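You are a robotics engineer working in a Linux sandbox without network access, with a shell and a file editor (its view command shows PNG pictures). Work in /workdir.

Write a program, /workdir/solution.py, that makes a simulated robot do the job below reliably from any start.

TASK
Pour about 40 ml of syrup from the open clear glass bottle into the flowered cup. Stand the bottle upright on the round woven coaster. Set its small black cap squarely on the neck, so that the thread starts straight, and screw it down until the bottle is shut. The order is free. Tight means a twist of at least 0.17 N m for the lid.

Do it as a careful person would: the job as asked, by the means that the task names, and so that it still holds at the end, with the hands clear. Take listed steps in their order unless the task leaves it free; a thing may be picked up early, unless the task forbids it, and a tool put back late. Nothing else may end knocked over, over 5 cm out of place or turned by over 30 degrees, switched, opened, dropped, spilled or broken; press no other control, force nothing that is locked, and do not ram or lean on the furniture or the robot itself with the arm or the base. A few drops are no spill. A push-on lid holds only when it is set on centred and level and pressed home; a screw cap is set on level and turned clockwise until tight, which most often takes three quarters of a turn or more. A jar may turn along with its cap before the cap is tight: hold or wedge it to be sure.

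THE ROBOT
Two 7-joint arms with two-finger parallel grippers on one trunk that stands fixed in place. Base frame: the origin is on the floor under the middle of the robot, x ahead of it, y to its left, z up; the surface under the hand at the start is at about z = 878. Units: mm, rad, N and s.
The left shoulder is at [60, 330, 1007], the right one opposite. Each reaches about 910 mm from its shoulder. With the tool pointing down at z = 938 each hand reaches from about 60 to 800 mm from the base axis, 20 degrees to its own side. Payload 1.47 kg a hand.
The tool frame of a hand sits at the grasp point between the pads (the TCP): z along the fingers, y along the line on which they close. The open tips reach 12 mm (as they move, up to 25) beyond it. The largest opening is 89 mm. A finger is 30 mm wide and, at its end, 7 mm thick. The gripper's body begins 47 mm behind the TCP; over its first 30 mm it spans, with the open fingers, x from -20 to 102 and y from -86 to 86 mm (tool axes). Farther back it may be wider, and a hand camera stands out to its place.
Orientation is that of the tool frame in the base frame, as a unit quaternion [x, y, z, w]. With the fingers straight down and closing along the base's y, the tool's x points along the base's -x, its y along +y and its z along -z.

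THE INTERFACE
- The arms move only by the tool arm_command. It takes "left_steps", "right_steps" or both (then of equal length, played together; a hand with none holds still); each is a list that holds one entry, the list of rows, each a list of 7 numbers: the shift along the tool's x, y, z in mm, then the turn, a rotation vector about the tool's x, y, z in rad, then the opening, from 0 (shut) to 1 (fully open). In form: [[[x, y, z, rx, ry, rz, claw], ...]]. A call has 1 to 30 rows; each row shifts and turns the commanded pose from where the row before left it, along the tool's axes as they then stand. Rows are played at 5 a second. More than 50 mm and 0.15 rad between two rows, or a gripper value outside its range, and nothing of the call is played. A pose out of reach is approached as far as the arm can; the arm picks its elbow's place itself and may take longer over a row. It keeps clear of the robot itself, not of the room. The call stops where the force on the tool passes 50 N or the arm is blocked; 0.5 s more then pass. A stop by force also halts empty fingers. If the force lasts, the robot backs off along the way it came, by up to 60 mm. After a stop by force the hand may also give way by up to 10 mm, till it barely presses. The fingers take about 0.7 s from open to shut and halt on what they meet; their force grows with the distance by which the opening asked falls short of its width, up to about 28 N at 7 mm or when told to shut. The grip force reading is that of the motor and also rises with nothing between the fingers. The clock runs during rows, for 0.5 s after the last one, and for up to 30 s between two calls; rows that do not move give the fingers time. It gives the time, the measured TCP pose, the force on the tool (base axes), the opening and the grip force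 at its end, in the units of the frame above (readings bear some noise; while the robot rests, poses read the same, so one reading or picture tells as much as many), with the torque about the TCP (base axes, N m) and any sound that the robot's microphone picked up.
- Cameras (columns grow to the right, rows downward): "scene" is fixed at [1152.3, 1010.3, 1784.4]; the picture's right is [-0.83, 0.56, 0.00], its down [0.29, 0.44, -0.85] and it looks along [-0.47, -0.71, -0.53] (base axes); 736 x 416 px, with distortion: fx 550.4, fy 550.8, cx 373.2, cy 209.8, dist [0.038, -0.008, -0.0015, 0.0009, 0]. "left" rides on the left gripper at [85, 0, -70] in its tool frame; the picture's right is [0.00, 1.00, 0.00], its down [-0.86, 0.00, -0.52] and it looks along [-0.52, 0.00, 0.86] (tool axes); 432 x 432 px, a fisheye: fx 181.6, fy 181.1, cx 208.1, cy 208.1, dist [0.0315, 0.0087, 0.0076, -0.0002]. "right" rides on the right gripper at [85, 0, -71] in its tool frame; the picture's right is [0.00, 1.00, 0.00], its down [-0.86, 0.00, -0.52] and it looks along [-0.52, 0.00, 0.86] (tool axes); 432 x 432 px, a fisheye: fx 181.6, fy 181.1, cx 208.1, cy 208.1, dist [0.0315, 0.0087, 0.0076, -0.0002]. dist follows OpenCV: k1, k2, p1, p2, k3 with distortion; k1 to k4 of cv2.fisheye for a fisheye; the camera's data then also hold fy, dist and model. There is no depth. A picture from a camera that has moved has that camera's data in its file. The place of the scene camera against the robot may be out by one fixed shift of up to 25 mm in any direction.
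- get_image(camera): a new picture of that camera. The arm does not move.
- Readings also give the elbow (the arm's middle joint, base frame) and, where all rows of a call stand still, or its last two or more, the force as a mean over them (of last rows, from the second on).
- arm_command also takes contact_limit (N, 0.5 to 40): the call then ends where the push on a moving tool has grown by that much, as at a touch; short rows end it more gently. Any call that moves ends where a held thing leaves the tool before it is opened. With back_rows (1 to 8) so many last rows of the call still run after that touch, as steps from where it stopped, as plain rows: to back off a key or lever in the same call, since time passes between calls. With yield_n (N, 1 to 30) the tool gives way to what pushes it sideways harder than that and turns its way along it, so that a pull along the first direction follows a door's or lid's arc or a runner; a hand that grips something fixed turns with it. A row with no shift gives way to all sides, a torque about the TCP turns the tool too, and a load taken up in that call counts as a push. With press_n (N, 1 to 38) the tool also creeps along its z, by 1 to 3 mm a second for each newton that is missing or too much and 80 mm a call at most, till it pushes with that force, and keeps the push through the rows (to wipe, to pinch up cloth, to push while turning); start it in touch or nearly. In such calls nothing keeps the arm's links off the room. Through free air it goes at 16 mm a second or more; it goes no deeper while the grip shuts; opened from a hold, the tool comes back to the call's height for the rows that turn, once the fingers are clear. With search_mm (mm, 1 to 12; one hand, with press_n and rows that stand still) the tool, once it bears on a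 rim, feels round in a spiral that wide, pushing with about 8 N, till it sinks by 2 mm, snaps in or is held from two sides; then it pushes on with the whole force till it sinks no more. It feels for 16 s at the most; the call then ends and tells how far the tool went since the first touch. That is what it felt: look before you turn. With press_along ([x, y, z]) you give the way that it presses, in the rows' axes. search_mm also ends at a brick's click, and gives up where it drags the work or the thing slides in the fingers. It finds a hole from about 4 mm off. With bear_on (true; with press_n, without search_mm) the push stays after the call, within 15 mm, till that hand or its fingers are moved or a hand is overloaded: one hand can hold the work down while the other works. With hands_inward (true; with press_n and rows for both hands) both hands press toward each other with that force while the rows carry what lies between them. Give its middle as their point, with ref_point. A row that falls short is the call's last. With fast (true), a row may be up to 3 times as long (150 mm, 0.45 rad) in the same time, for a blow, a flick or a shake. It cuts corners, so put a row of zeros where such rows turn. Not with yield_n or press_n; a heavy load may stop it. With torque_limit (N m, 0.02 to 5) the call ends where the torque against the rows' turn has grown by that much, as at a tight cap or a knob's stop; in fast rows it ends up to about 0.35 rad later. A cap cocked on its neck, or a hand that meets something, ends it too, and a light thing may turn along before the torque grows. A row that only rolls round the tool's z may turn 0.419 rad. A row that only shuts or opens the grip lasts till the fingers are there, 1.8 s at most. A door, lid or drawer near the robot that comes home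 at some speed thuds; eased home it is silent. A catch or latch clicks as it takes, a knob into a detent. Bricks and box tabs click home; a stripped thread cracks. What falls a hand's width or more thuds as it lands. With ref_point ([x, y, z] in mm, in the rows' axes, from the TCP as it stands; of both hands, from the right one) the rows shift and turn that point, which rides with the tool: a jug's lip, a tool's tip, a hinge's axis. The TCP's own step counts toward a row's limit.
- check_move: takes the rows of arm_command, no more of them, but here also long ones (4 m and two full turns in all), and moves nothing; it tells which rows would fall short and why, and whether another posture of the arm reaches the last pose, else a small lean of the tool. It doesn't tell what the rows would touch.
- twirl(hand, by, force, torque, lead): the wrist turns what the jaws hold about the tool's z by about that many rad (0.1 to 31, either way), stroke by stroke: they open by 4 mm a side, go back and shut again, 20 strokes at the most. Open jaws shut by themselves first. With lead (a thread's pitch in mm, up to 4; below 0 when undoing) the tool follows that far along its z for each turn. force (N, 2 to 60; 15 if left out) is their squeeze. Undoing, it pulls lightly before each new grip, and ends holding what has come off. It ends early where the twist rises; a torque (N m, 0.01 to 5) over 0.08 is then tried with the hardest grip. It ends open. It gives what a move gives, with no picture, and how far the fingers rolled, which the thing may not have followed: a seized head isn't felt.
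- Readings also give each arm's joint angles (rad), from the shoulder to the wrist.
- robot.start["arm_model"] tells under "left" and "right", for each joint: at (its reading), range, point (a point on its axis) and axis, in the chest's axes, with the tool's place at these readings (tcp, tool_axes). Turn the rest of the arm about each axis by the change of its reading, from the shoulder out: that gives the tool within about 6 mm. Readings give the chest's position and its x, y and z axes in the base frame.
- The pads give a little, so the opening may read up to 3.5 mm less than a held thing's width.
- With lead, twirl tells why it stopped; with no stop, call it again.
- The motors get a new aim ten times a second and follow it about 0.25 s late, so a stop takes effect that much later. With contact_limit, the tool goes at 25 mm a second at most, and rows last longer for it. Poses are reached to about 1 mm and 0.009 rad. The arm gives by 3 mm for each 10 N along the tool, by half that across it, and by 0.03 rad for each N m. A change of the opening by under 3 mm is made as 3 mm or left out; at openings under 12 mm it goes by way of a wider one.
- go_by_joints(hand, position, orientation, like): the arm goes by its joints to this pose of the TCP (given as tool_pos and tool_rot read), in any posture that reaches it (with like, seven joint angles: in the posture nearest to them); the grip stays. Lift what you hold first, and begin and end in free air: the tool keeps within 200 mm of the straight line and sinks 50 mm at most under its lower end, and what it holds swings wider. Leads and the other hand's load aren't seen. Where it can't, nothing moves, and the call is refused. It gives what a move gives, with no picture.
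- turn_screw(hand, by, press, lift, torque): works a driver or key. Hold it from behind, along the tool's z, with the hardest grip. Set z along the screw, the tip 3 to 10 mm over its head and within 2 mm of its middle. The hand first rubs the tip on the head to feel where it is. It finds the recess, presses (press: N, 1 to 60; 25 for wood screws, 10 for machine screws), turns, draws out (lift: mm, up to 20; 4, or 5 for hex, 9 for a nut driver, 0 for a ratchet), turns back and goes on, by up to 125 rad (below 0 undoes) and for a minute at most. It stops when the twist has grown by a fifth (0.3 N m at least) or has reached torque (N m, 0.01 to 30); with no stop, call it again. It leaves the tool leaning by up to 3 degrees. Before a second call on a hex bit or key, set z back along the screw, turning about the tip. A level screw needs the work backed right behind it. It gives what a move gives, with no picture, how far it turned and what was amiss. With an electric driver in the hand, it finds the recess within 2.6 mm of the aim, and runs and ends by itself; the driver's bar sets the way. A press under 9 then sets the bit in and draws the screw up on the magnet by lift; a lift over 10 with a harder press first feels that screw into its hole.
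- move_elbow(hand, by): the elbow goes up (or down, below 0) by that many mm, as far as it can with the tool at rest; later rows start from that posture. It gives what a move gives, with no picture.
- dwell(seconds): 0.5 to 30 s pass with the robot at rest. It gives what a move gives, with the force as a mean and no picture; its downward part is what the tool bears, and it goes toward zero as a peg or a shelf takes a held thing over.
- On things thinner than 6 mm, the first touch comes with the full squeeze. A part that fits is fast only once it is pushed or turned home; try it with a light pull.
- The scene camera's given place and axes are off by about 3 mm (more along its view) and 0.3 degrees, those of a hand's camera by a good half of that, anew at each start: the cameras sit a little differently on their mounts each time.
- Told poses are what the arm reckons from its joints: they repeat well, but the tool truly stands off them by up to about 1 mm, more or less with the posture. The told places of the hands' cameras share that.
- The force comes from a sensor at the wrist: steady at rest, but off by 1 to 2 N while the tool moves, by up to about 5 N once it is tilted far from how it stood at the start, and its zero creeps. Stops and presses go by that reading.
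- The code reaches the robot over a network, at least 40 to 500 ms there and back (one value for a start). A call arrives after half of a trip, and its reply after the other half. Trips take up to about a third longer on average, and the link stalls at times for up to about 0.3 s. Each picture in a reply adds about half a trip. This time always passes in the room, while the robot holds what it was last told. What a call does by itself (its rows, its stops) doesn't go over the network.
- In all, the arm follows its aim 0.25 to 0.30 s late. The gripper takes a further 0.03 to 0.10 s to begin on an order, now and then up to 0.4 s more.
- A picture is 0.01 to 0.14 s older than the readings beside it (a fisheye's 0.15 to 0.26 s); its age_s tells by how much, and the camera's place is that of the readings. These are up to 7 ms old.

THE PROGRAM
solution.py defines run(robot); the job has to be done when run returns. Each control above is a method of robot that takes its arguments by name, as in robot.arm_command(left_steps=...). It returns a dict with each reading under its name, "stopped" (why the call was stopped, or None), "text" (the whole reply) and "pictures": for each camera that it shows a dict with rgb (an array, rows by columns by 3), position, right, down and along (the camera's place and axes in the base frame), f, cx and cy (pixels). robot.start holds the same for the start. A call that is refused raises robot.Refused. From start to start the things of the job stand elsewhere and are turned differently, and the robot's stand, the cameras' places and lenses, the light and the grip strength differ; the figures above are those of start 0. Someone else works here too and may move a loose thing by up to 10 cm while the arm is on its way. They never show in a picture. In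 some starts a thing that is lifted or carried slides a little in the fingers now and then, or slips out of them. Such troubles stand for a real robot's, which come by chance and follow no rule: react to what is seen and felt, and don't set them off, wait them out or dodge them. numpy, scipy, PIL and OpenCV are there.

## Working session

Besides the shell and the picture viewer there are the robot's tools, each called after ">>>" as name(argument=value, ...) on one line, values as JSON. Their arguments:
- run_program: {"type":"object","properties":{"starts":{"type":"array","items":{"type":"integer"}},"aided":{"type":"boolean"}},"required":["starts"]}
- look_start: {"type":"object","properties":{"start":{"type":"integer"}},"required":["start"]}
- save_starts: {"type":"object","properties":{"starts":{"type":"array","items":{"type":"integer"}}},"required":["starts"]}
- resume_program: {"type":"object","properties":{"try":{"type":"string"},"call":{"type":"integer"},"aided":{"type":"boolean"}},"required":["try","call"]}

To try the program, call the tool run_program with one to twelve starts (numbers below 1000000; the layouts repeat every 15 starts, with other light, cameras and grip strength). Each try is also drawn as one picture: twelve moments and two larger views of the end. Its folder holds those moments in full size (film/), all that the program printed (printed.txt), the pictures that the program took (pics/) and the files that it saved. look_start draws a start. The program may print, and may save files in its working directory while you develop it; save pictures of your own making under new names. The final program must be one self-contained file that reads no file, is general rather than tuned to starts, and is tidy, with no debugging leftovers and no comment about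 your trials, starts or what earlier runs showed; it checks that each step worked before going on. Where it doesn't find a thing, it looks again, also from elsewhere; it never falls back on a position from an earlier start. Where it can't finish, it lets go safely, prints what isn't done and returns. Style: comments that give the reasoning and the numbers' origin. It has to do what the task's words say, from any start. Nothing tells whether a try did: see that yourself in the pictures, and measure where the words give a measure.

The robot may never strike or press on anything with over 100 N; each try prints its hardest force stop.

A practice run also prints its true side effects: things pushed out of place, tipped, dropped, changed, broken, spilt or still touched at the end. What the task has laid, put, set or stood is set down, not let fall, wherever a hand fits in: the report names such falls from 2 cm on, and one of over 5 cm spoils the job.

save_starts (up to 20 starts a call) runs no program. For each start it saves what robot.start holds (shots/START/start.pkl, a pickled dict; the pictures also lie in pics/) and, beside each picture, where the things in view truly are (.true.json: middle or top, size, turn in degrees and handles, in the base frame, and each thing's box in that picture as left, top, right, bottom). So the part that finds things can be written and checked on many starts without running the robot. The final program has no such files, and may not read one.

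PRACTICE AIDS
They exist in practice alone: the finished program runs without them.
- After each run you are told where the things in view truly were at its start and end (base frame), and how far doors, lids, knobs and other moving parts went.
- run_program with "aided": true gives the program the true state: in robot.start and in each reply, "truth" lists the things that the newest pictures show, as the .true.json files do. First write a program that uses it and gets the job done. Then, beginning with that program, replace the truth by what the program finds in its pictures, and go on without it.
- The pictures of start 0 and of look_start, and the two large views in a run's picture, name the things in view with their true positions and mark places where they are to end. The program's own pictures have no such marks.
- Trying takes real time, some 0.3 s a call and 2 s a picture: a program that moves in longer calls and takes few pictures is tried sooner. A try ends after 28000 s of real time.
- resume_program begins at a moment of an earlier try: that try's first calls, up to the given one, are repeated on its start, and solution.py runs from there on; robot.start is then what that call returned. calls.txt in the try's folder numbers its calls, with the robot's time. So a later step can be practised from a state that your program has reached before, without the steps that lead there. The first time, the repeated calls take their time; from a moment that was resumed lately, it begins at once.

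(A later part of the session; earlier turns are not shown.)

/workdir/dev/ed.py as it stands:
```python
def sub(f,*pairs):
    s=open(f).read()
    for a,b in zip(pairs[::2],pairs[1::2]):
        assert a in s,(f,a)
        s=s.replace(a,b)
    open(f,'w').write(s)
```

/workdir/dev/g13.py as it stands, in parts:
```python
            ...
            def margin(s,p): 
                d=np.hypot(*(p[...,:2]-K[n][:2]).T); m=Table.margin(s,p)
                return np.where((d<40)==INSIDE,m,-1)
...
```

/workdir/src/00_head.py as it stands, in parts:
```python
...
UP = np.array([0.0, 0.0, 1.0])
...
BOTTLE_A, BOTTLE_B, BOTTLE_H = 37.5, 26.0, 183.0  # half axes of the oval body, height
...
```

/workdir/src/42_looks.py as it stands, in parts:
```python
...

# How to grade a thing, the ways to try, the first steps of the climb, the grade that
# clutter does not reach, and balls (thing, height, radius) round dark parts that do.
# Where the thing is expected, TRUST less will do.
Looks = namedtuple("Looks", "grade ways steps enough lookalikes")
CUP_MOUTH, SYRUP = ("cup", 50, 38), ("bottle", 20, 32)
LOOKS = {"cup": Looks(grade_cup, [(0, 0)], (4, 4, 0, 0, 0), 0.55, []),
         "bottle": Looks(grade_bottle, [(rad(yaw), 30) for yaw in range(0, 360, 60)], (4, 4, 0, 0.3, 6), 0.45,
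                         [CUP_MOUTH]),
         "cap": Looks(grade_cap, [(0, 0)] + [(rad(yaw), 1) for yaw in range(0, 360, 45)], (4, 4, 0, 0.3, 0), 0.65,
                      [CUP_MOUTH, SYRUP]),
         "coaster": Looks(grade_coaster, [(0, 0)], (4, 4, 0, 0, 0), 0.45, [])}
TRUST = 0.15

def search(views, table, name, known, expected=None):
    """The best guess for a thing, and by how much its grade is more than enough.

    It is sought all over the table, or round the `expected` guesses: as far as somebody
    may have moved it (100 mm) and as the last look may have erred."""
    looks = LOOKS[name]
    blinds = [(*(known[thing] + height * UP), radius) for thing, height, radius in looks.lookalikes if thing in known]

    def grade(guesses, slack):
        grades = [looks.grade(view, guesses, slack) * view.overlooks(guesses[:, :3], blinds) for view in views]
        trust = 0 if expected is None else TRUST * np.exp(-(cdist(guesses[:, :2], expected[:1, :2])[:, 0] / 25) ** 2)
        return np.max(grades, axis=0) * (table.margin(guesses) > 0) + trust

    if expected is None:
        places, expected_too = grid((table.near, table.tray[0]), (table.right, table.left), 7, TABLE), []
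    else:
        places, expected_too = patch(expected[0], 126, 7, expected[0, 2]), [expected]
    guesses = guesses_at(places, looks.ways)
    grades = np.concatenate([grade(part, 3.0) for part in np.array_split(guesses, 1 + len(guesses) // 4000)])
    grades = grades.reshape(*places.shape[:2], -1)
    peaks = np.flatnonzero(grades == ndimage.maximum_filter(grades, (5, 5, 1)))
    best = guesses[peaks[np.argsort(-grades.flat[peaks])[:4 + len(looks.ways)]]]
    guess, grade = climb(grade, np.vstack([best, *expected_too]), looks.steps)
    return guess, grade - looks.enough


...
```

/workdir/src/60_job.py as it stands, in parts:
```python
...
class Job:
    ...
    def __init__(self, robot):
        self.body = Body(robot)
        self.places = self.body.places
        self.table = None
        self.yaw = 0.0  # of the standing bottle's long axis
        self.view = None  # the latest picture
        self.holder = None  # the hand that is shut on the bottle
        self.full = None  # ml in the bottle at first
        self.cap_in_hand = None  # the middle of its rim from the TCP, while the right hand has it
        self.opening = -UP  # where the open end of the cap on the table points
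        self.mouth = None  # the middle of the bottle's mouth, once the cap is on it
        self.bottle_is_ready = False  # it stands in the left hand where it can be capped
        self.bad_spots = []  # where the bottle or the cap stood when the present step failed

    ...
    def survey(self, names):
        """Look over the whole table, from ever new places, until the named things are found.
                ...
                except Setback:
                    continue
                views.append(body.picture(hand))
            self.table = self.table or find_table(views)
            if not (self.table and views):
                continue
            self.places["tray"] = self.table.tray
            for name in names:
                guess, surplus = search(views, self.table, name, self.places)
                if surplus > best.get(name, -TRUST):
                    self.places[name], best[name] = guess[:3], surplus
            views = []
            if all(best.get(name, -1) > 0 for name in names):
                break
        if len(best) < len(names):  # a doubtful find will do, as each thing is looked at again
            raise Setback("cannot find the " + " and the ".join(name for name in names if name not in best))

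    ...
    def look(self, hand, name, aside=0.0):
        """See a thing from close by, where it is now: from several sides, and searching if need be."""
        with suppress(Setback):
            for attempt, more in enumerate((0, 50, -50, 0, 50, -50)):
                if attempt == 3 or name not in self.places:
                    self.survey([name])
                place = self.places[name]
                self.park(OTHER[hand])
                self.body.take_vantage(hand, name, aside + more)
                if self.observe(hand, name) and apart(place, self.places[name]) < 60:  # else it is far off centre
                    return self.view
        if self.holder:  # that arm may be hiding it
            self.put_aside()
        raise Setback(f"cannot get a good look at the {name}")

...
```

```bash
cd /workdir; cat dev/g13.py; sed -n 330,700p src/60_job.py
```

```text
exec(open('/workdir/dev/lib.py').read())
def survey_views(run):
    fs=sorted(f for f in glob.glob(run+'/pics/*.json') if not f.split('/')[-1].startswith('000'))[:2]
    return fs
seen=set(); ims=[]; part=int(sys.argv[1])
for k,(name,table,L) in enumerate(load('0[23]*')):
    st=name.split('start')[1]
    if table is None or st in seen or not L[0][0].startswith('survey') and 'survey' not in L[0][0]: continue
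    seen.add(st)
    if int(st)%2!=part: continue
    views=[x[2] for x in L[:2]]; T={**L[0][3],**L[1][3]}; K={n:at(T[n]['centre'],TABLE) for n in T}; out=[]
    for n in LOOKS:
        if n not in K: continue
        class Tb(Table):
            def margin(s,p): 
                d=np.hypot(*(p[...,:2]-K[n][:2]).T); m=Table.margin(s,p)
                return np.where((d<40)==INSIDE,m,-1)
        INSIDE=True; g,a=search(views,Tb(*table),n,K); INSIDE=False; c,b=search(views,Tb(*table),n,K)
        reach=lambda p:min(apart(p,(60,330)),apart(p,(60,-330)))
        out.append('%s %.2f/%.2f%s'%(n,a,b,' <<< clutter at %s margin %.0f reach %.0f; true margin %.0f reach %.0f'%(c[:2].round(),table.margin(c),reach(c),table.margin(g),reach(g)) if b>a-0.15 else ''))
    print(name,' | '.join(out),flush=True)
        """The ml in the standing bottle: the middle one of three readings, if another bears it out.

        A pixel is worth about 3 ml."""
        low, level, high = sorted(self.regrip(GAUGING))
        if min(level - low, high - level) > 3:
            self.bad_spots.append(self.places["bottle"])
            raise Setback("the level cannot be read here")
        return level

    def roll_upright(self, cup, goal):
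        """Roll the bottle back; if its foot touches the table it has slid, so go higher."""
        body = self.body
        for higher in np.arange(0, 120, 12.0):
            tilt = np.degrees(np.arccos(min((body.pose("left")[1] @ HELD_AXES)[2, 2], 1)))
            path = [(p + higher * UP, R) for p, R, _ in pour_path(cup, goal, tilt, 0)]
            if higher:
                body.play("left", body.rows("left", path[:1], 6.0, 0.08))
            if not body.play("left", body.rows("left", path[1:], 5.0, 0.08), contact_limit=10):
                return

    def pulse(self, goal, tilts):
        """Tip the bottle over the cup, through the tilts, and stand it on the table again."""
        body, cup = self.body, self.places["cup"]
        self.lift()
        try:
            body.move("left", pour_path(cup, goal, 0, DRY_TILT), 10.0, 0.08)
            missing = not self.observe("right", "cup") and self.view.shows(cup)
            if missing or apart(cup, self.places["cup"]) > 20:
                self.bad_spots.append(goal.foot)
                raise Setback("the cup is not under the lip")
            cup = self.places["cup"]
            # In and out go in one call, so that the network has no say in how long it runs.
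            body.move("left", [pour_pose(cup, goal.azimuth, goal.side, tilt) for tilt in tilts], 30.0, 0.1)
        finally:
            self.roll_upright(cup, goal)
        self.set_down()

    def pour(self):
        """Pour in short pulses and read the level after each, so as to creep up on the amount."""
        self.look("right", "cup")
        goal = self.bring_bottle(self.pouring_goals)
        planned = self.places["cup"]
        self.set_down()
        self.body.take_vantage("right", "cup", others_way=goal.then)
        for _ in range(8):
            left = self.gauge()
            if apart(planned, self.places["cup"]) > 20:
                raise Setback("the cup is no longer beside the bottle")
            self.full = self.full or left
            missing = AMOUNT - (self.full - left)
            print(f"{self.full - left:.1f} ml poured, {left:.1f} ml left.")
            if missing < 2.5:  # the smallest pulse gives about twice that
                return
            # A pulse may give half as much again as reckoned, so large ones aim short.
            self.pulse(goal, pulse_tilts(left, min(missing, 3 + missing * 2 / 3)))
        raise Setback("the syrup does not run")

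    # ---- capping

    @property
    def cap_is_ready(self):
        """Whether the cap stands with its open end down."""
        return self.opening[2] < -0.5

    def capping_goals(self):
        """Spots that the right hand reaches from straight above, with the left arm clear of the cap.

        At the cap's height that reach ends 550 mm from the shoulder; the hand needs 115 mm round the cap."""
        left, right = (self.body.arms[hand].shoulder for hand in HANDS)
        cap, goals = self.places["cap"], []
        for spot, slant in product(self.free_spots(30), rad((10, -20, -45, -70))):
            azimuth = azimuth_of(spot - left) + slant
            clear = min(apart(spot - heading(azimuth) * back, cap) for back in range(0, 400, 40))
            if 290 < apart(spot, right) < 530 and clear > 115:
                cost = max(190 - clear, 0) / 25 + max(apart(spot, right) - 440, 0) / 30 + apart(spot, cap) / 400
                goals.append(Goal(spot, azimuth, [held(spot, azimuth, 0)] + approach(spot, azimuth)[2:], cost))
        return self.best_goals(goals)

    def shut_on_cap(self, hand, R, rim):
        """From high above: look once more, go down round the cap and grip it."""
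        body, expected, stood = self.body, self.places["cap"], self.cap_is_ready
        width = CAP_H if abs(self.opening @ R[:, 1]) > 0.7 else 2 * CAP_R
        body.grip(hand, CAP_OPENING)
        body.move(hand, [(expected - rim + CAP_HOVER * UP, R)])
        if not self.observe(hand, "cap") or apart(expected, self.places["cap"]) > 15 or stood > self.cap_is_ready:
            raise Setback("the cap is not as it was")
        p = self.places["cap"] - rim
        body.move(hand, [(p + 40 * UP, R)], 20.0)
        # The tips feel for the table; a touch much sooner is on the cap itself.
        if body.lower(hand, 52, 3.0, 3.0) and body.pose(hand)[0][2] < p[2] + 5:
            body.move(hand, [(at(p, body.pose(hand)[0][2] + TIP_GAP), R)])
            if abs(body.grip(hand, 0) - width) < 4:
                del self.places["cap"]
                return
        body.grip(hand, CAP_OPENING)
        body.shift(hand, CAP_HOVER * UP)
        raise Setback("the fingers did not shut well on the cap")

    def let_go_of_cap(self, hand, way, spot):
        """Follow the way to just over the spot, and put the cap down there."""
        body, self.places["cap"] = self.body, spot
        body.move(hand, way, 15.0, 0.1)
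        body.lower(hand, CAP_CARRY_H + 15, 3.0, 3.0)
        body.shift(hand, 1.5 * UP)
        body.grip(hand, CAP_OPENING)
        self.cap_in_hand = None
        body.shift(hand, CAP_HOVER * UP)
        body.grip(hand, FULL_OPENING)

    def cap_spot_cost(self, spot):
        return apart(spot, CAP_SPOT) / 100 + self.misgiving(spot)

    def cap_spots(self):
        """The best places to put the cap down, with room for the hand beside the bottle."""
        return sorted((spot for spot in self.free_spots(45) if apart(spot, self.foot()) > 130),
                      key=self.cap_spot_cost)[:12]

    def put_cap_down(self):
        """Take the cap in the right hand back to the table."""
        body, routes = self.body, []
        p, R = body.pose("right")
        for spot, swivel in product(self.cap_spots(), rad((0, 45, -45))):
            down = down_with_cap(spot, body.azimuth("right") + swivel, np.arccos(-R[2, 0]))
            way = [(p + 20 * UP, R, CLOSE), (at(down[0][0], p[2] + 20), down[0][1], CLOSE), down[0]]
            routes.append(Route(way + down[1:], abs(swivel) + self.cap_spot_cost(spot), (way, spot)))
        self.let_go_of_cap("right", *body.begin(body.plans("right", routes, False)).about)

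    def inspect_cap(self):
        """Look at the cap steeply, and from a side where one of its ends shows."""
        hand = "left" if self.places["cap"][1] > 100 and not self.holder else "right"
        for aside in (0, 60, -60, 110):
            sight = self.look(hand, "cap", aside).lens - self.places["cap"]
            sight /= np.linalg.norm(sight)
            if sight[2] > STEEP and abs(self.opening @ sight) > 0.28:
                return

    def cap_move_plans(self):
        """Plans for the free hands to take the cap to a spot and azimuth where a quarter turn is in reach."""
        body, cap, plans = self.body, self.places.pop("cap"), []
        routes = [Route(down_to_cap(body.arms["right"].shoulder, spot, azimuth + flip, pick)
                        + down_with_cap(spot, azimuth + flip, put), self.cap_spot_cost(spot), (spot, azimuth))
                  for spot, azimuth in product(self.cap_spots(), rad(np.arange(0, 360, 45)))
                  for flip, pick, put in (rad((0, 60, 150)), rad((180, 150, 60)))]
        stages, self.places["cap"] = body.ranking("right", routes)[:20], cap
        for hand in set(HANDS) - {self.holder}:
            routes = []
            for (azimuth, pitch, put, flip, cost), ((spot, end), _) in product(cap_moves(self.opening), stages):
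                there = down_to_cap(body.arms[hand].shoulder, cap, azimuth, pitch)
                onward = down_with_cap(cap, azimuth, pitch)[:1] + down_with_cap(spot, end + flip, put)
                cost += self.cap_spot_cost(spot) + abs(wrap(end + flip - azimuth))
                routes.append(Route(there + onward, cost, (hand, cap_grip(azimuth, pitch), onward[:2], spot)))
            plans += body.plans(hand, routes, True, ignore=["cap"])
        return plans

    def goals_off_cap(self):
        """Spots where the bottle leaves a hand's length free round the cap and round where it is to go."""
        shoulder, cap = self.body.arms["left"].shoulder, self.places["cap"]
        return self.best_goals([Goal(spot, azimuth, retreat(spot, azimuth), apart(spot, self.foot()) / 200)
                                for spot in self.free_spots(50) if min(apart(spot, cap), apart(spot, CAP_SPOT)) > 200
                                for azimuth in azimuth_of(spot - shoulder) + rad((10, -20, -50))])

    def stand_cap_ready(self):
        """Move by move, stand a fallen or awkwardly placed cap upright where the right hand works well."""
        for _ in range(8):
            self.park(*HANDS)
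            plans = self.cap_move_plans()
            if not plans and (self.holder or apart(self.foot(), self.places["cap"]) < 200):
                # Make room: first take the left hand away, then the bottle.
                if not self.holder:
                    self.bring_bottle(self.goals_off_cap)
                    self.set_down()
                self.put_aside()
                continue
            hand, grip, way, spot = self.body.begin(plans).about
            self.shut_on_cap(hand, *grip)
            self.let_go_of_cap(hand, way, spot)
            self.inspect_cap()
            if self.cap_is_ready:
                return
        raise Setback("the cap will not stand")

    def cap_routes(self):
        """From over the cap down to it, and with it onto the neck; pitched where it lies too far out."""
        cap, mouth = self.places["cap"], self.places["bottle"] + BOTTLE_H * UP
        routes = []
        for pitch, azimuth, swivel in product(rad((90, 75, 60)), rad(np.arange(0, 360, 30)), rad((0, 45, -45))):
            there = (high, R, _), _, (p, _, _) = down_to_cap(self.body.arms["right"].shoulder, cap, azimuth, pitch)
            R_over, rim_over = cap_grip(azimuth + swivel, pitch)
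            over = mouth - rim_over + NECK_HOVER * UP
            onward = [(p + 60 * UP, R, FREE), (at((p + 2 * high) / 3, over[2]), R, FREE), (over, R_over, CLOSE)]
            routes.append(Route(there + onward + [(over - (NECK_HOVER + OVERLAP) * UP, R_over, CLOSE)],
                                6 * (np.pi / 2 - pitch) + abs(swivel), (*cap_grip(azimuth, pitch), onward)))
        return routes

    def pick_cap(self):
        """Take the cap from above and bring it over the neck."""
        body = self.body
        R, rim, onward = body.begin(body.plans("right", self.cap_routes(), True, ignore=["cap"])).about
        self.shut_on_cap("right", R, rim)
        self.cap_in_hand = R.T @ rim
        body.move("right", onward[:1], 20.0)
        # The fingers have centred the cap, so where it now shows sideways is the camera's error.
        view = body.picture("right", whole=True)
        p, R = view.tool_pose
        self.check_cap_held()
        self.cap_in_hand[1] = np.clip((locate_held_cap(view, p + R @ self.cap_in_hand) - p) @ R[:, 1], -5, 5)
        body.move("right", onward[1:], 25.0, 0.1)

    @property
    def cap_is_held(self):
        return abs(self.body.width("right") - 2 * CAP_R) < 6

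    def check_cap_held(self):
        if not self.cap_is_held:
            raise Setback("the cap has slipped out")

    def seat_cap(self):
        """Set the cap over the neck and let go. Tells whether it went on.

        The camera sees the collar where it saw the cap, so its own error cancels. The
        cap may have slid in the fingers, so its height is felt: first off centre, where
        it must meet the lip."""
        body = self.body
        mouth = locate_neck(body.picture("right", whole=True), self.places["bottle"]) + BOTTLE_H * UP
        self.check_cap_held()
        R = body.pose("right")[1]
        over = mouth - R @ self.cap_in_hand
        body.move("right", [(over + 20 * UP + 9 * R[:, 1], R)], 10.0)
        touched = body.lower("right", 32, 3.0)
        lip = body.pose("right")[0][2]

        def sunk():
            self.check_cap_held()
            return lip - body.pose("right")[0][2] > OVERLAP / 2

        if touched:
            body.move("right", [(at(over + 9 * R[:, 1], lip + 5), R), (at(over, lip + 5), R)], 4.0, within=1.0)
            body.lower("right", OVERLAP + 13, 7.0)
            if not sunk():  # there is hardly more than 1 mm of play: feel for the way in
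                body.play("right", body.still("right", 8), press_n=7, search_mm=5, press_along=(R.T @ -UP).tolist())
        if not sunk():
            body.move("right", [(at(body.pose("right")[0], max(lip, over[2]) + NECK_HOVER), R)], 10.0)
            return False
        self.mouth = at(body.pose("right")[0] + R @ self.cap_in_hand, mouth[2])
        self.cap_in_hand = None
        body.grip("right", 56)
        return True

    def screw_cap(self):
        """Turn the cap tight, while the left hand keeps the bottle from turning along."""
        body = self.body
        R = tool_axes(body.azimuth("right"), np.pi / 2)
        body.move("right", [(self.mouth + 8 * UP, R)], 10.0, within=1.2)  # the pads cover the cap but not the collar
        rolled, tight = 0.0, False
        while rolled < 15 and not tight:  # three times what it takes
            reply = body.call("twirl", hand="right", by=6.0, force=15, torque=TIGHT, lead=PITCH)
            rolled, tight = rolled + max(reply["fingers rolled"], 0.5), "torque" in (reply["stopped"] or "")
        if tight and rolled < 2.5:  # well short of the three quarters of a turn that a straight thread takes
            body.call("twirl", hand="right", by=-rolled - 1, force=30, lead=-PITCH)
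            body.lower("right", 15, 3.0)
            body.grip("right", 56)
            raise Setback("the cap was cocked")
        body.grip("right", 70)
        body.shift("right", 50 * UP)
        body.grip("right", FULL_OPENING)
        if not tight:
            raise Setback("the cap does not get tight")
        print(f"The cap is tight after {np.degrees(rolled):.0f} degrees.")

    def fetch_cap(self):
        """Make cap and bottle ready, and bring the one over the other."""
        self.inspect_cap()
        if not self.cap_is_ready:
            print("The cap has fallen over.")
            self.stand_cap_ready()
        try:
            if not self.bottle_is_ready:
                self.bring_bottle(self.capping_goals)
                self.set_down()
                self.regrip()
                self.bottle_is_ready = True
                self.look("right", "cap")
            self.pick_cap()
        except NoWay:  # then try with both elsewhere
            self.bad_spots += [self.foot(), self.places["cap"]]
            self.bottle_is_ready = False
            self.stand_cap_ready()
            raise

    def cap(self):
        """Shut the bottle, going on from wherever the cap is now."""
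        if self.mouth is None and self.cap_in_hand is None:
            self.fetch_cap()
        if self.mouth is None and not (self.seat_cap() or self.seat_cap()):
            self.put_cap_down()
            raise Setback("the cap did not go over the neck")
        self.screw_cap()

    # ---- the coaster

    def coaster_goals(self):
        """The coaster, from any side."""
        coaster = self.places["coaster"]
        return self.best_goals([Goal(coaster, azimuth, retreat(coaster + COASTER_H * UP, azimuth), 0.0)
                                for azimuth in rad(np.arange(-180, 180, 15))])

    def stand_on_coaster(self):
        """See the coaster under the bottle, set it down, and see it standing there.

        The two cameras may disagree by 10 mm; from 20 mm on the bottle would overhang much."""
        self.look("right", "coaster")
        goal = self.bring_bottle(self.coaster_goals)
        if not self.observe("left", "coaster") or apart(goal.foot, self.places["coaster"]) > 16:
            self.put_aside()
            raise Setback("the coaster is not under the bottle")
        self.set_down()
        self.places["bottle"] = self.places["bottle"] + COASTER_H * UP
        self.yaw = self.body.azimuth("left")
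        self.release()
        if not self.observe("left", "bottle"):
            self.look("left", "bottle")
        if apart(self.places["bottle"], self.places["coaster"]) > 18:
            raise Setback("the bottle is not on the coaster")

    # ---- when something goes wrong

    def recover(self):
        """Bring what is known in line with what the hands really hold."""
        body = self.body
        if self.holder and body.width(self.holder) < NARROWEST:  # it has slid to its shoulder, or out
            if body.carrier and body.width(self.holder) > NECK_R:
                self.set_down()
            self.release()
        if self.holder == "right":
            self.put_aside()
        if self.cap_in_hand is not None and not self.cap_is_held:
            self.places["cap"], self.cap_in_hand = at(body.pose("right")[0], TABLE), None
        for hand in HANDS:
            if body.claw[hand] < 1 and hand != self.holder and (hand == "left" or self.cap_in_hand is None):
                body.grip(hand, FULL_OPENING)

    def attempt(self, step):
        """Do a step, anew after each setback. Tells whether it got done."""
        self.bad_spots = []
        for _ in range(8):
            try:
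                self.recover()
                step()
                return True
            except Exception as trouble:  # a refused call or the unforeseen too: nothing may be left in mid-air
                print(f"{type(trouble).__name__}: {trouble}.")
        return False

    def clear_hands(self):
        """Put down whatever is still held, and take the hands away."""
        if self.cap_in_hand is not None:
            self.put_cap_down()
        if self.holder:
            self.put_aside()
        self.park(*HANDS)


def run(robot):
    """Do the steps in turn, stop at one that cannot be done, and leave the hands clear either way."""
    job = Job(robot)
    steps = [("find the things", lambda: job.survey(list(LOOKS))), ("pour the syrup", job.pour),
             ("screw the cap on", job.cap), ("stand the bottle on the coaster", job.stand_on_coaster)]
    while steps and job.attempt(steps[0][1]):
        del steps[0]
    left = [name for name, _ in steps] + ([] if job.attempt(job.clear_hands) else ["clear the hands"])
    print("Not done: " + ", ".join(left) + "." if left else "Done.")
```

```bash
cd /workdir; cat src/00_head.py src/30_view.py; cat dev/ed.py; cat dev/f2.sh; nproc
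```

```text
"""Pour 40 ml of syrup into the cup, screw the cap on, stand the bottle on the coaster.

The left hand holds the bottle from the side with its camera underneath, where it
reads the syrup level through the glass. The right hand watches the cup and works
the cap from above. Things are found with the hand cameras alone, which are near
and better placed than the scene camera, and each is looked at again just before it
is used. Every route is first rehearsed on a model of the arm. A step that finds
something amiss raises a Setback and is begun anew from what can then be seen.

Units are mm, rad, N and s, in the robot's base frame, unless a name says otherwise.
"""
from collections import namedtuple
from contextlib import suppress
from itertools import product

import cv2
import numpy as np
from scipy import ndimage
from scipy.spatial.distance import cdist
from scipy.spatial.transform import Rotation

rad = np.radians
UP = np.array([0.0, 0.0, 1.0])
HANDS = ("left", "right")
OTHER = {"left": "right", "right": "left"}
SIDE = {"left": 1.0, "right": -1.0}  # sign of y on a hand's own side

# ---- The things: measured sizes of the parts, with heights from the foot ----
TABLE = 880.0  # nominal top; whatever is set down or picked low is guided by touch
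BOTTLE_A, BOTTLE_B, BOTTLE_H = 37.5, 26.0, 183.0  # half axes of the oval body, height
SYRUP_A, SYRUP_B, SYRUP_FLOOR = 36.3, 24.8, 3.0  # the same inside the glass, and its floor
ML_PER_MM = np.pi * SYRUP_A * SYRUP_B / 1000
NECK_R = 13.0
COLLAR_R, COLLAR_H = 16.3, 160.0  # a black ring, the only part of the neck that shows well
CUP_R, CUP_FOOT_R, CUP_H, HANDLE_REACH = 35.0, 28.0, 68.0, 76.0
CAP_R, CAP_H = 18.0, 22.0
COASTER_R, COASTER_H = 46.0, 6.0
TRAY_R, TRAY_SETBACK = 150.0, 800.0  # the condiment tray, mid-table and this far from the near edge
OVERLAP = 16.0  # of cap and neck when the cap rests on the thread
PITCH = 3.0  # of that thread

# ---- The hand, after the robot's data ----
FULL_OPENING = 89.0
LENS = np.array([85.0, 0.0, -70.0])  # the hand camera in the tool frame
LENS_TILT = rad(31)  # between its view and the fingers
TIP = 23.0  # how far the tips reach beyond the TCP when they are a cap's width apart
SAFE_Z = 1220.0  # joint moves sink 50 mm and the camera hangs 105 mm: still over the bottle

# ---- Holding the bottle ----
# At 75 mm the pads are on the straight part of the body (it tapers from 100 mm on)
# and near its centre of mass. Pitched by 30 degrees and 6 mm short of the axis, the
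# camera clears the table by 20 mm and the gripper's body the shoulder by 8 mm.
GRIP_H, GRIP_SHORT, GRIP_PITCH = 75.0, 6.0, rad(30)
NARROWEST = 2 * BOTTLE_B - 6  # the pads give by 3.5 mm; a narrower grip is off the body
BROADSIDE = 58.0  # a wider grip is 30 degrees or more askew on the oval
BACK_OFF = 100.0  # along the fingers: their tips are then 40 mm clear of the bottle
CARRY_H = 25.0  # low, so that a slip does little harm, yet with room to sag in the grip
MAX_SAG = 12.0  # the lip then still has 20 mm to the cup's wall

# ---- Pouring ----
AMOUNT = 40.0  # ml
POUR_OFFSET = 150.0  # from the cup to the upright bottle: the fingers' linkage clears the handle
DRY_TILT = 75.0  # degrees: nothing runs out yet
# On its broad side the bottle holds back what lies behind its shoulder. By its shape, with
# so many ml in it the syrup starts to run at these tilts; 4 degrees on, it gives 15 ml/s.
BRINK = (30, 55, 70, 85, 100, 130, 200), (102.7, 98.8, 96.9, 95.4, 94.2, 92.3, 88.0)
PAST_BRINK, ML_PER_ROW = 4.0, 3.0

# ---- Handling the cap ----
TIGHT = 0.24  # N m: the 0.17 asked for, and a margin for the wrist sensor's error
CAP_OPENING = 62.0  # 13 mm to spare on each side
TIP_GAP = 3.5  # between the finger tips and the table when they shut on the cap
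CAP_HOVER = 75.0  # of the hand over its grip on the cap, for the last look
CAP_CARRY_H = 40.0  # leaves the fingers room to turn it over
NECK_HOVER = 30.0  # of the cap over the bottle's mouth, so that the collar shows under it
CAP_SPOT = np.array([590.0, -190.0, TABLE])  # in easy reach of the right hand, beyond where it can screw


class Setback(Exception):
    """A step did not work out; the caller looks again and retries."""


class NoWay(Setback):
    """The arm has no clear way to do what was planned."""


# ======================================================================= geometry

def heading(azimuth):
    """The level unit vector."""
    return np.array([np.cos(azimuth), np.sin(azimuth), 0.0])


def azimuth_of(v):
    return float(np.arctan2(v[1], v[0]))


def wrap(angle, period=2 * np.pi):
    return (angle + period / 2) % period - period / 2


def at(place, z):
    """The point at height z over a place."""
    return np.array([place[0], place[1], z], float)


def apart(a, b):
    """Distance in plan."""
    return float(np.hypot(a[0] - b[0], a[1] - b[1]))


def turn(vector):
    """The matrix of a rotation vector."""
    return Rotation.from_rotvec(vector).as_matrix()


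def turn_between(R0, R1):
    """Rotation vector from R0 to R1, in the axes of R0."""
    return Rotation.from_matrix(R0.T @ R1).as_rotvec()


def tool_axes(azimuth, pitch):
    """Fingers along `azimuth`, `pitch` below level, closing level, camera underneath."""
    z = heading(azimuth) * np.cos(pitch) - UP * np.sin(pitch)
    y = heading(azimuth + np.pi / 2)
    return np.column_stack([np.cross(y, z), y, z])


def view_pose(target, azimuth, elevation, distance):
    """Tool pose that shows `target` from `elevation`, clear of the fingers.

    They cover the picture from 10 degrees off its middle, so the target is put 8
    degrees to the other side."""
    lens = target - distance * tool_axes(azimuth, elevation)[:, 2]
    R = tool_axes(azimuth, elevation + LENS_TILT - rad(8))
    return lens - R @ LENS, R


def side_grip(foot, azimuth):
    """Tool pose that holds an upright bottle whose foot is at `foot`."""
    return foot + GRIP_H * UP - GRIP_SHORT * heading(azimuth), tool_axes(azimuth, GRIP_PITCH)


# The held bottle in the tool frame: its foot, and its axes (x ahead, z up its axis).
HELD_AXES = tool_axes(0.0, GRIP_PITCH).T
HELD_FOOT = HELD_AXES @ np.array([GRIP_SHORT, 0.0, -GRIP_H])


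def in_steps(start, poses, step, angle):
    """The poses, with enough in between that none is more than a step from the last."""
    (p0, R0), out = start, []
    for p1, R1, *rest in poses:
        w = turn_between(R0, R1)
        n = max(1, int(np.ceil(max(np.linalg.norm(p1 - p0) / step, np.linalg.norm(w) / angle))))
        shares = np.arange(1, n + 1) / n
        for share, R in zip(shares, R0 @ turn(shares[:, None] * w)):
            out.append((p0 + (p1 - p0) * share, R, *rest))
        p0, R0 = p1, R1
    return out



# ====================================================================== pictures

class View:
    """A picture of a hand's fisheye camera, with what the robot itself hides left out."""

    def __init__(self, picture, tool_pose, opening=None, balls=()):
        self.lens = np.array(picture["position"], float)
        self.axes = np.array([picture["right"], picture["down"], picture["along"]], np.float32)
        self.focal = np.array([picture["f"], picture["fy"]])
        self.middle = np.array([picture["cx"], picture["cy"]])
        self.dist = np.array(picture["dist"], np.float32)
        self.tool_pose = tool_pose
        self.rgb = picture["rgb"].astype(np.float32)
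        if opening is not None:
            self.rgb[self.hidden(opening, balls)] = np.nan

    def image_radius(self, angle):
        """The fisheye's law: distance from the middle, in focal lengths."""
        return angle * (1 + angle ** 2 * np.polyval(self.dist[::-1], angle ** 2))

    def hidden(self, opening, balls):
        """The pixels that show the own hand, the other arm's balls or nothing."""
        rows, columns = np.indices(self.rgb.shape[:2])
        flat = (np.dstack([columns, rows]) - self.middle) / self.focal
        radius = np.linalg.norm(flat, axis=2) + 1e-9
        angles = np.linspace(0, 1.5, 200)
        angle = np.interp(radius, self.image_radius(angles), angles)
        rays = np.dstack([flat * (np.sin(angle) / radius)[..., None], np.cos(angle)]) @ self.axes
        hidden = radius > 1.17  # the edge of the image circle
        # The own hand: follow each ray to the near and the far face of the fingers.
        own = rays @ self.tool_pose[1]
        tip = np.interp(opening, (50, FULL_OPENING), (TIP, 12)) + 2  # they draw back as they open
        for face in (16.0, 8.0, 0.0, -8.0, -16.0):
            reach = (LENS[0] - face) / np.maximum(-own[..., 0], 1e-3)
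            aside, ahead = np.abs(own[..., 1] * reach) - opening / 2, LENS[2] + own[..., 2] * reach
            finger = (aside > -3) & (aside < 13 + 0.7 * np.maximum(-ahead, 0)) & (ahead < tip)
            hidden |= finger | (ahead < -33)
        for *centre, r in balls:
            to_ball = centre - self.lens
            hidden |= rays @ to_ball > np.sqrt(max(to_ball @ to_ball - r * r, 0))
        return hidden

    def sample(self, points):
        """Colours at an array of points; NaN where they cannot be seen."""
        local = (points.reshape(-1, points.shape[-2], 3) - self.lens).astype(np.float32) @ self.axes.T
        off = np.hypot(local[..., 0], local[..., 1]) + 1e-6
        scale = self.image_radius(np.minimum(np.arctan2(off, local[..., 2]), 1.5)) / off
        pixels = (self.middle + self.focal * local[..., :2] * scale[..., None]).astype(np.float32)
        colours = cv2.remap(self.rgb, pixels, None, cv2.INTER_LINEAR, borderValue=(np.nan,) * 3)
        return colours.reshape(points.shape)

    def tints(self, points):
        return tints(self.sample(points))

    def steepness(self, places):
        """The sine of the angle at which places on the table are seen."""
        return (self.lens - places)[..., 2] / np.linalg.norm(self.lens - places, axis=-1)

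    def overlooks(self, places, balls=()):
        """Whether the sight of the places passes the balls, and at 12 degrees or more: flatter, range is lost."""
        clear, ray = self.steepness(places) > 0.2, places + 10 * UP - self.lens
        for *centre, r in balls:
            share = (ray @ (centre - self.lens) / np.sum(ray ** 2, axis=-1)).clip(0, 1)
            clear &= np.linalg.norm(self.lens + share[..., None] * ray - centre, axis=-1) > r
        return clear

    def shows(self, place):
        """Whether most of a thing at that place would be in the picture, and not behind the robot."""
        return np.isfinite(self.sample(place + 35 * (ROUND + UP))).mean() > 0.8

    def pixel_size(self, points):
        """The mm that a pixel covers at the points."""
        return np.linalg.norm(points - self.lens, axis=-1, keepdims=True) / self.focal[0]


def tints(rgb):
    """Logarithmic brightness, redness and blueness.

    Exposure and colour cast drop out of their differences. The 12 grey levels keep the
    grain of dark pixels small."""
    r, g, b = np.moveaxis(np.log(rgb + 12), -1, 0)
    return np.array([(r + g + b) / 3, r - g, b - g])


def grid(x_range, y_range, step, z):
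    """Points of a level plane, indexed by x and y."""
    x, y = np.meshgrid(np.arange(*x_range, step), np.arange(*y_range, step), indexing="ij")
    return np.dstack([x, y, np.full(x.shape, float(z))])


def patch(centre, half, step, z):
    """A square of such points round a centre."""
    return grid((centre[0] - half, centre[0] + half), (centre[1] - half, centre[1] + half), step, z)
def sub(f,*pairs):
    s=open(f).read()
    for a,b in zip(pairs[::2],pairs[1::2]):
        assert a in s,(f,a)
        s=s.replace(a,b)
    open(f,'w').write(s)
#!/bin/bash
cd /workdir; export OMP_NUM_THREADS=1 OPENBLAS_NUM_THREADS=1
timeout 560 python3 dev/fake.py "$1" "$3" > /tmp/a.txt 2>&1 &
timeout 560 python3 dev/fake.py "$2" "$3" > /tmp/b.txt 2>&1; wait; cat /tmp/a.txt /tmp/b.txt | sed 's/Setback: //g' | cut -c1-260
2
```

```bash
cd /workdir; ls -d runs/03[2-4]*; for d in runs/03[3-4]*67*; do echo $d; head -40 $d/printed.txt | cut -c1-200; done; sed -n 1,227p src/20_body.py
```

```text
runs/032_start61
runs/032_start73
runs/033_start73
runs/034_start63
runs/034_start67
runs/034_start69
runs/034_start70
runs/034_start74
runs/034_start67
   SHIFT cup [-20. -87.] 38.4
Setback: cannot get a good look at the bottle.
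Setback: cannot get a good look at the bottle.
Setback: cannot get a good look at the bottle.
Setback: cannot get a good look at the bottle.
Setback: cannot get a good look at the bottle.
Setback: cannot get a good look at the bottle.
Setback: cannot get a good look at the bottle.
Setback: cannot get a good look at the bottle.
Not done: pour the syrup, screw the cap on, stand the bottle on the coaster.
calls 361 time 683.6


# ======================================================================== motion

# The height of the point to look at, and the best distance and elevation (degrees). From
# steeply above, the syrup's bottom edge fades and the cup's flowers do not show.
VANTAGES = {"bottle": (30, 330, 38), "cup": (CUP_H, 320, 50), "cap": (10, 260, 62), "coaster": (0, 320, 62)}


class Body:
    """The robot with its latest readings, and moves that are planned and checked."""

    def __init__(self, robot):
        self.robot, self.now = robot, robot.start
        chest, axes = np.array(self.now["chest position"]), np.array(self.now["chest axes"])
        self.arms = {h: Arm(robot.start["arm_model"][h], chest, axes) for h in HANDS}
        self.claw = {h: 1.0 for h in HANDS}
        self.places = {}  # name -> where the thing was last seen standing
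        self.carrier = None  # the hand that has lifted the bottle

    # ---- readings

    def call(self, control, **arguments):
        reply = getattr(self.robot, control)(**arguments)
        if "left_tool_pos" in reply:
            self.now = reply
        return reply

    def pose(self, hand):
        return np.array(self.now[hand + "_tool_pos"]), Rotation.from_quat(self.now[hand + "_tool_rot"]).as_matrix()

    def azimuth(self, hand):
        """Where the fingers point in plan (for a hand that closes level)."""
        return azimuth_of(self.pose(hand)[1][:, 1]) - np.pi / 2

    def joints(self, hand):
        return np.array(self.now[hand + "_joint angles"])

    def width(self, hand):
        return self.now[hand + "_grip_width"]

    def picture(self, hand, whole=False):
        """A new picture; `whole` leaves the robot in. It is up to 0.26 s old, so let the arm settle."""
        self.call("dwell", seconds=0.5)
        picture = self.call("get_image", camera=hand)["pictures"][hand]
        return View(picture, self.pose(hand), None if whole else self.width(hand), self.balls(OTHER[hand]))

    # ---- planning

    def balls(self, hand, ahead=()):
        """Balls (x, y, z, radius) that cover an arm and its load, now and along the poses ahead."""
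        arm, Q = self.arms[hand], [self.joints(hand)[None]]
        for p, R, *_ in in_steps(self.pose(hand), ahead, 50.0, 0.3):
            Q.append(arm.solve(p, R, Q[-1], 8, 0.02)[0])
        centres, tcp, tool = arm.balls(np.vstack(Q))
        balls = np.dstack([centres, np.tile(BALL_RADII, (len(Q), 1))])
        if self.carrier == hand or ahead:
            load = tcp[:, None] + BOTTLE_BALLS[:, :3] @ tool.transpose(0, 2, 1)
            balls = np.hstack([balls, np.dstack([load, np.tile(BOTTLE_BALLS[:, 3], (len(Q), 1))])])
        return balls.reshape(-1, 4)

    def posts(self, *names):
        """The posts for the named things.

        Their outlines are generous, but are cut back where they would keep the bottle from leaving its place."""
        foot = self.pose(self.carrier)[0] if self.carrier else self.places.get("bottle", MAST.place)
        return [Post(place, radius if name == "bottle" else min(radius, apart(place, foot) - 54), place[2] + height)
                for name, place in self.places.items() if name in names for radius, height in OUTLINES[name]]

    def plans(self, hand, routes, any_posture, ignore=(), others_way=()):
        """The workable ways to follow one of the routes, cheapest first.

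        With `any_posture` a route begins with a joint move to its first pose, which
        must be high up; otherwise it begins where the tool is. The things named in
        `ignore` are no obstacles; the other hand needs room for the poses `others_way`."""
        arm, q_now = self.arms[hand], self.joints(hand)
        options, tracks, known = [], [], {}
        for route in routes:
            if any_posture:
                first = route.poses[0]
                key = tuple(np.round(np.append(first[0], first[1]), 3))
                if key not in known:
                    known[key] = arm.postures(*first[:2])
                postures = known[key]
            else:
                first, postures = self.pose(hand), [None]
            if postures:
                options += [(route, q) for q in postures]
                tracks += [in_steps(first[:2], route.poses, 35.0, 0.16)] * len(postures)
        if not options:
            return []
        robot_posts = [Post(a.shoulder, 65, a.shoulder[2] + 60) for a in self.arms.values()] + [MAST]
        room = Room(self.posts(*({"cup", "cap", "tray"} - set(ignore))), self.posts(*({"bottle"} - set(ignore))),
                    robot_posts, self.balls(OTHER[hand], others_way))
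        starts = np.array([q_now if q is None else q for _, q in options])
        costs = rehearse(arm, room, tracks, starts) + 0.1 * np.abs(starts - q_now).max(axis=1)
        plans = [Plan(cost + route.cost, hand, route, q) for cost, (route, q) in zip(costs, options) if cost < np.inf]
        return sorted(plans, key=lambda plan: plan.cost)

    def ranking(self, hand, routes, ignore=()):
        """What the routes that work in some posture are about, each once with its cost, cheapest first."""
        chosen = {}
        for plan in self.plans(hand, routes, True, ignore):
            chosen.setdefault(id(plan.route.about), (plan.route.about, plan.cost))
        return list(chosen.values())

    def in_reach(self, hand, poses):
        """Ask the robot whether it can follow the poses from where it is."""
        rows = self.rows(hand, poses, 1000.0, 1.6)[:30]
        return "fall short" not in self.call("check_move", **{hand + "_steps": [rows]})["text"]

    def begin(self, plans):
        """Take up the cheapest plan that the robot also finds in reach; gives its route."""
        for plan in sorted(plans, key=lambda plan: plan.cost)[:8]:
            if plan.posture is not None and not self.swing(plan.hand, *plan.route.poses[0][:2], plan.posture):
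                continue
            if self.in_reach(plan.hand, plan.route.poses):
                return plan.route
            if plan.posture is not None:  # the arm has moved, so plans from where it stood are void
                return self.begin([p for p in plans if p.posture is not None and p.cost > plan.cost])
        raise NoWay("no clear way for the arm")

    # ---- moves

    def rows(self, hand, poses, step, angle):
        """The rows of arm_command that lead through the poses."""
        p0, R0 = self.pose(hand)
        rows = []
        for p, R, *_ in in_steps((p0, R0), poses, step, angle):
            rows.append([*map(float, R0.T @ (p - p0)), *map(float, turn_between(R0, R)), self.claw[hand]])
            p0, R0 = p, R
        return rows

    def still(self, hand, n):
        return [[0.0] * 6 + [self.claw[hand]]] * n

    def play(self, hand, rows, **options):
        """Play rows, 30 a call. Gives why they were stopped, or None."""
        for first in range(0, len(rows), 30):
            stopped = self.call("arm_command", **{hand + "_steps": [rows[first:first + 30]]}, **options)["stopped"]
            if stopped:
                return stopped
        return None

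    def move(self, hand, poses, step=40.0, angle=0.13, within=3.0):
        """Follow the poses, at `step` and `angle` a row, and check the arrival.

        Rows start from the arm's aim, which after a touch lies a few mm off where it
        stands; a miss of more than `within` is therefore made up for once."""
        for way, allowed in ((poses, within), (poses[-1:], 6.0)):
            stopped = self.play(hand, self.rows(hand, way, step, angle))
            p, R = self.pose(hand)
            miss = max(np.linalg.norm(p - poses[-1][0]), 100 * np.linalg.norm(turn_between(R, poses[-1][1])))
            if stopped or miss > 15:
                break
            if miss < allowed:
                return
        raise Setback(f"the {hand} hand did not arrive ({stopped or 'out of reach'})")

    def shift(self, hand, by, step=20.0):
        p, R = self.pose(hand)
        self.move(hand, [(p + by, R)], step)

    def lower(self, hand, depth, force, step=2.0):
        """Creep down until something pushes back. Tells whether it did."""
        p, R = self.pose(hand)
        return bool(self.play(hand, self.rows(hand, [(p - depth * UP, R)], step, 0.05), contact_limit=force))

    def grip(self, hand, opening):
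        """Open or shut the fingers to `opening` mm; gives the width they stop at."""
        self.claw[hand] = float(np.clip(opening / FULL_OPENING, 0, 1))
        self.play(hand, self.still(hand, 1))
        return self.width(hand)

    def rise(self, hand):
        """Lift an empty hand to where joint moves are safe, drawing in if it is stretched."""
        p, R = self.pose(hand)
        if p[2] > SAFE_Z - 30:
            return
        inward = -heading(azimuth_of(p - self.arms[hand].shoulder))
        routes = [Route([(at(p + inward * d, SAFE_Z), R, FREE)], abs(d) / 100, None) for d in (0, 60, 120, 200, -60)]
        plans = self.plans(hand, routes, False)
        self.play(hand, self.rows(hand, (plans[0].route if plans else routes[1]).poses, 40.0, 0.13))

    def swing(self, hand, p, R, posture):
        """Joint move of an empty hand to a high pose. Tells whether it got there."""
        self.rise(hand)
        try:
            self.call("go_by_joints", hand=hand, position=p.tolist(),
                      orientation=Rotation.from_matrix(R).as_quat().tolist(), like=posture.tolist())
        except self.robot.Refused:
            return False
        return np.linalg.norm(self.pose(hand)[0] - p) < 10

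    def go_to_one_of(self, hand, options, others_way=()):
        """Bring an empty hand to the best of the options (position, axes, cost)."""
        direct = [Route([(p, R, FREE)], cost, None) for p, R, cost in options]
        from_above = [Route([(at(p, max(p[2], SAFE_Z)), R, FREE), (p, R, FREE)], cost + 0.7, None)
                      for p, R, cost in options]
        route = self.begin(self.plans(hand, direct, False, others_way=others_way)
                           + self.plans(hand, from_above, True, others_way=others_way))
        self.move(hand, route.poses[-1:])

    def take_vantage(self, hand, name, aside=0.0, others_way=()):
        """Point the camera at a thing, as nearly from its best side as the sight is clear.

        That is from the arm's own shoulder, and `aside` degrees farther out."""
        height, distance, best_elevation = VANTAGES[name]
        target = self.places[name] + height * UP
        azimuth = azimuth_of(target - self.arms[hand].shoulder) - SIDE[hand] * rad(aside)
        balls = self.balls(OTHER[hand], others_way)
        posts = [post for post in self.posts("bottle", "cup") if apart(post.place, target) > 20]
        options = []
        for elevation, more, farther in product((62, 50, 38, 27), (0, 25, -25, 50, -50, 80, -80), (1, 1.3, 1.7)):
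            p, R = view_pose(target, azimuth + rad(more), rad(elevation), distance * farther)
            sight = np.linspace(p + R @ LENS, target, 12)
            gap = min((cdist(sight[:-1], balls[:, :3]) - balls[:, 3]).min(), gap_to_posts(sight[None], 0, posts)[0])
            off_best = abs(best_elevation - elevation) / 15 + abs(more) / 40 + 4 * (farther - 1)
            options.append((p, R, off_best + np.clip(25 - gap, 0, 40) / 6))
        self.go_to_one_of(hand, options, others_way)

    def park(self, hand):
        """Put an empty hand out of the other's way, high on its own side."""
        side, p = SIDE[hand], self.pose(hand)[0]
        if side * p[1] < 380 or p[0] > 420 or p[2] < SAFE_Z - 30:
            spot = np.array([380.0, side * 400, SAFE_Z + 30])
            self.go_to_one_of(hand, [(spot, tool_axes(-side * rad(a), rad(75)), 0.0) for a in (20, 50, 80)])
```

```bash
cd /workdir; cat > /tmp/e.py <<'EOF'
import sys; sys.path.insert(0,'dev')
from ed import sub
sub('src/42_looks.py',
'''# How to grade a thing, the ways to try, the first steps of the climb, the grade that
# clutter does not reach, and balls (thing, height, radius) round dark parts that do.
# Where the thing is expected, TRUST less will do.
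Looks = namedtuple("Looks", "grade ways steps enough lookalikes")
''','''# How to grade a thing, the ways to try, the first steps of the climb, the grade that
# clutter does not reach, balls (thing, height, radius) round dark parts that do, and how
# far inside the table's edge it must stand: the dark red rim looks like syrup.
# Where the thing is expected, TRUST less will do; where it was sought in vain, it takes that much more.
Looks = namedtuple("Looks", "grade ways steps enough lookalikes edge")
''',
'(4, 4, 0, 0, 0), 0.55, []),','(4, 4, 0, 0, 0), 0.55, [], 0),',
'[CUP_MOUTH]),','[CUP_MOUTH], BOTTLE_B),',
'[CUP_MOUTH, SYRUP]),','[CUP_MOUTH, SYRUP], 0),',
'(4, 4, 0, 0, 0), 0.45, [])}','(4, 4, 0, 0, 0), 0.45, [], 0)}',
'def search(views, table, name, known, expected=None):','def search(views, table, name, known, expected=None, in_vain=()):',
'''    blinds = [(*(known[thing] + height * UP), radius) for thing, height, radius in looks.lookalikes if thing in known]
''','''    blinds = [(*(known[thing] + height * UP), radius) for thing, height, radius in looks.lookalikes if thing in known]
    hints = [(place, -TRUST) for place in in_vain] + ([] if expected is None else [(expected[0], TRUST)])
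''',
'''        trust = 0 if expected is None else TRUST * np.exp(-(cdist(guesses[:, :2], expected[:1, :2])[:, 0] / 25) ** 2)
        return np.max(grades, axis=0) * (table.margin(guesses) > 0) + trust
''','''        trust = sum(bonus * np.exp(-(cdist(guesses[:, :2], [place[:2]])[:, 0] / 25) ** 2) for place, bonus in hints)
        return np.max(grades, axis=0) * (table.margin(guesses) > looks.edge) + trust
''')
sub('src/60_job.py',
'''        self.bad_spots = []  # where the bottle''','''        self.in_vain = {name: [] for name in LOOKS}  # where a thing seemed to be, but did not show from close by
        self.bad_spots = []  # where the bottle''',
'search(views, self.table, name, self.places)','search(views, self.table, name, self.places, in_vain=self.in_vain[name])',
'''        with suppress(Setback):
            for attempt, more in enumerate((0, 50, -50, 0, 50, -50)):
                if attempt == 3 or name not in self.places:
                    self.survey([name])
                place = self.places[name]
''','''        for attempt, more in enumerate((0, 50, -50, 0, 50, -50)):
            if name not in self.places:
                self.survey([name])
            with suppress(Setback):
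                if attempt == 3:
                    self.in_vain[name].append(self.places[name])
                    self.survey([name])
                place = self.places[name]
''')
EOF
python3 /tmp/e.py; grep -n "search" dev/fake.py dev/x6.py dev/logger.py dev/lib.py; cat dev/build.sh; cat dev/x6.py; cat dev/logger.py
```

```text
dev/fake.py:80:    global F,find_table,search,fit_bottle,read_level,read_sag,locate_neck,locate_held_cap,cap_opening,print
dev/fake.py:82:    search=lambda v,t,n,k,e=None:(np.array([*F.P[n],F.yaw,30.]),.2)
dev/logger.py:15:            if (r.get('stopped') and 'contact_limit' not in kw) or name=='twirl' or 'search_mm' in kw or 'short' in r['text'][:300]:
#!/bin/bash
# usage: build.sh [extra files]   -> solution.py
cd /workdir; cat src/*.py "$@" > solution.py; python3 -m py_compile solution.py

_look=Job.look; _insp=Job.inspect_bottle; DONE=set()
def _shift(job,name):
    if name in DONE: return
    DONE.add(name); rng=np.random.default_rng(int(abs(job.places['cup'][0]*7))+len(name))
    for _ in range(300):
        p=job.places[name]+heading(rng.uniform(0,7))*rng.uniform(45,100)
        others=[v for k,v in job.places.items() if k not in(name,'tray')]+[job.foot()]*(name!='bottle')
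        if job.table.margin(p)>45 and all(apart(p,v)>115 for v in others):
            print('   SHIFT',name,(p-job.places[name])[:2].round(),job.body.now['time']); job.places[name]=p; return
def look(self,hand,name,aside=0.0):
    v=_look(self,hand,name,aside)
    if name in('cup','coaster') or name=='cap' and self.bottle_is_ready: _shift(self,name)
    return v
def insp(self): _insp(self); _shift(self,'bottle')
Job.look=look; Job.inspect_bottle=insp

import pickle, traceback, sys, os
np.set_printoptions(precision=2, suppress=True, linewidth=200)
NAMES={'syrup bottle':'bottle','floral cup':'cup','woven coaster':'coaster','lid':'cap'}
class Logged:
    def __init__(s, robot): s._r=robot; s.start=robot.start; s.Refused=robot.Refused; s.log=[]; s.truth={}; s.job=None; s.last=None; s._note(robot.start)
    def _note(s,r):
        for t in r.get('truth',[]):
            if t['name'] in NAMES and t['centre'][0]<990: s.truth[NAMES[t['name']]]={**t,'centre':list(np.array(t['centre'])-19.5*heading(rad(t['yaw'])))} if t['name']=='floral cup' else t
    def __getattr__(s,name):
        def f(**kw):
            st='>'.join(x.name for x in traceback.extract_stack() if x.name not in ('f','call','attempt','run','<module>','<lambda>') and 'solution' in x.filename)
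            r=getattr(s._r,name)(**kw); b=s.job and s.job.body
            s.log.append((name,(st,b and b.carrier,b and {k:v.copy() for k,v in b.places.items()}),kw,dict(r))); s._note(r)
            if (r.get('stopped') and 'contact_limit' not in kw) or name=='twirl' or 'search_mm' in kw or 'short' in r['text'][:300]:
                print(' ',len(s.log),r.get('time'),st,name,r.get('stopped'),{k:v for k,v in r.items() if not k.startswith(('left','right','chest','stopped')) and k not in('text','truth','pictures','stopped','time')}, r['text'][:200] if name=='check_move' else '')
            return r
        return f
    def save(s): pickle.dump((dict(s.start),s.log),open('log.pkl','wb'))
_job_init=Job.__init__
def _ji(self,robot): _job_init(self,robot); robot.job=self
Job.__init__=_ji
_run=run
def run(robot):
    global ROBOT
    ROBOT=robot=Logged(robot)
    try: _run(robot)
    except Exception: traceback.print_exc(file=sys.stdout)
    finally:
        robot.save(); print('calls',len(robot.log),'time',robot.job.body.now['time'])
```

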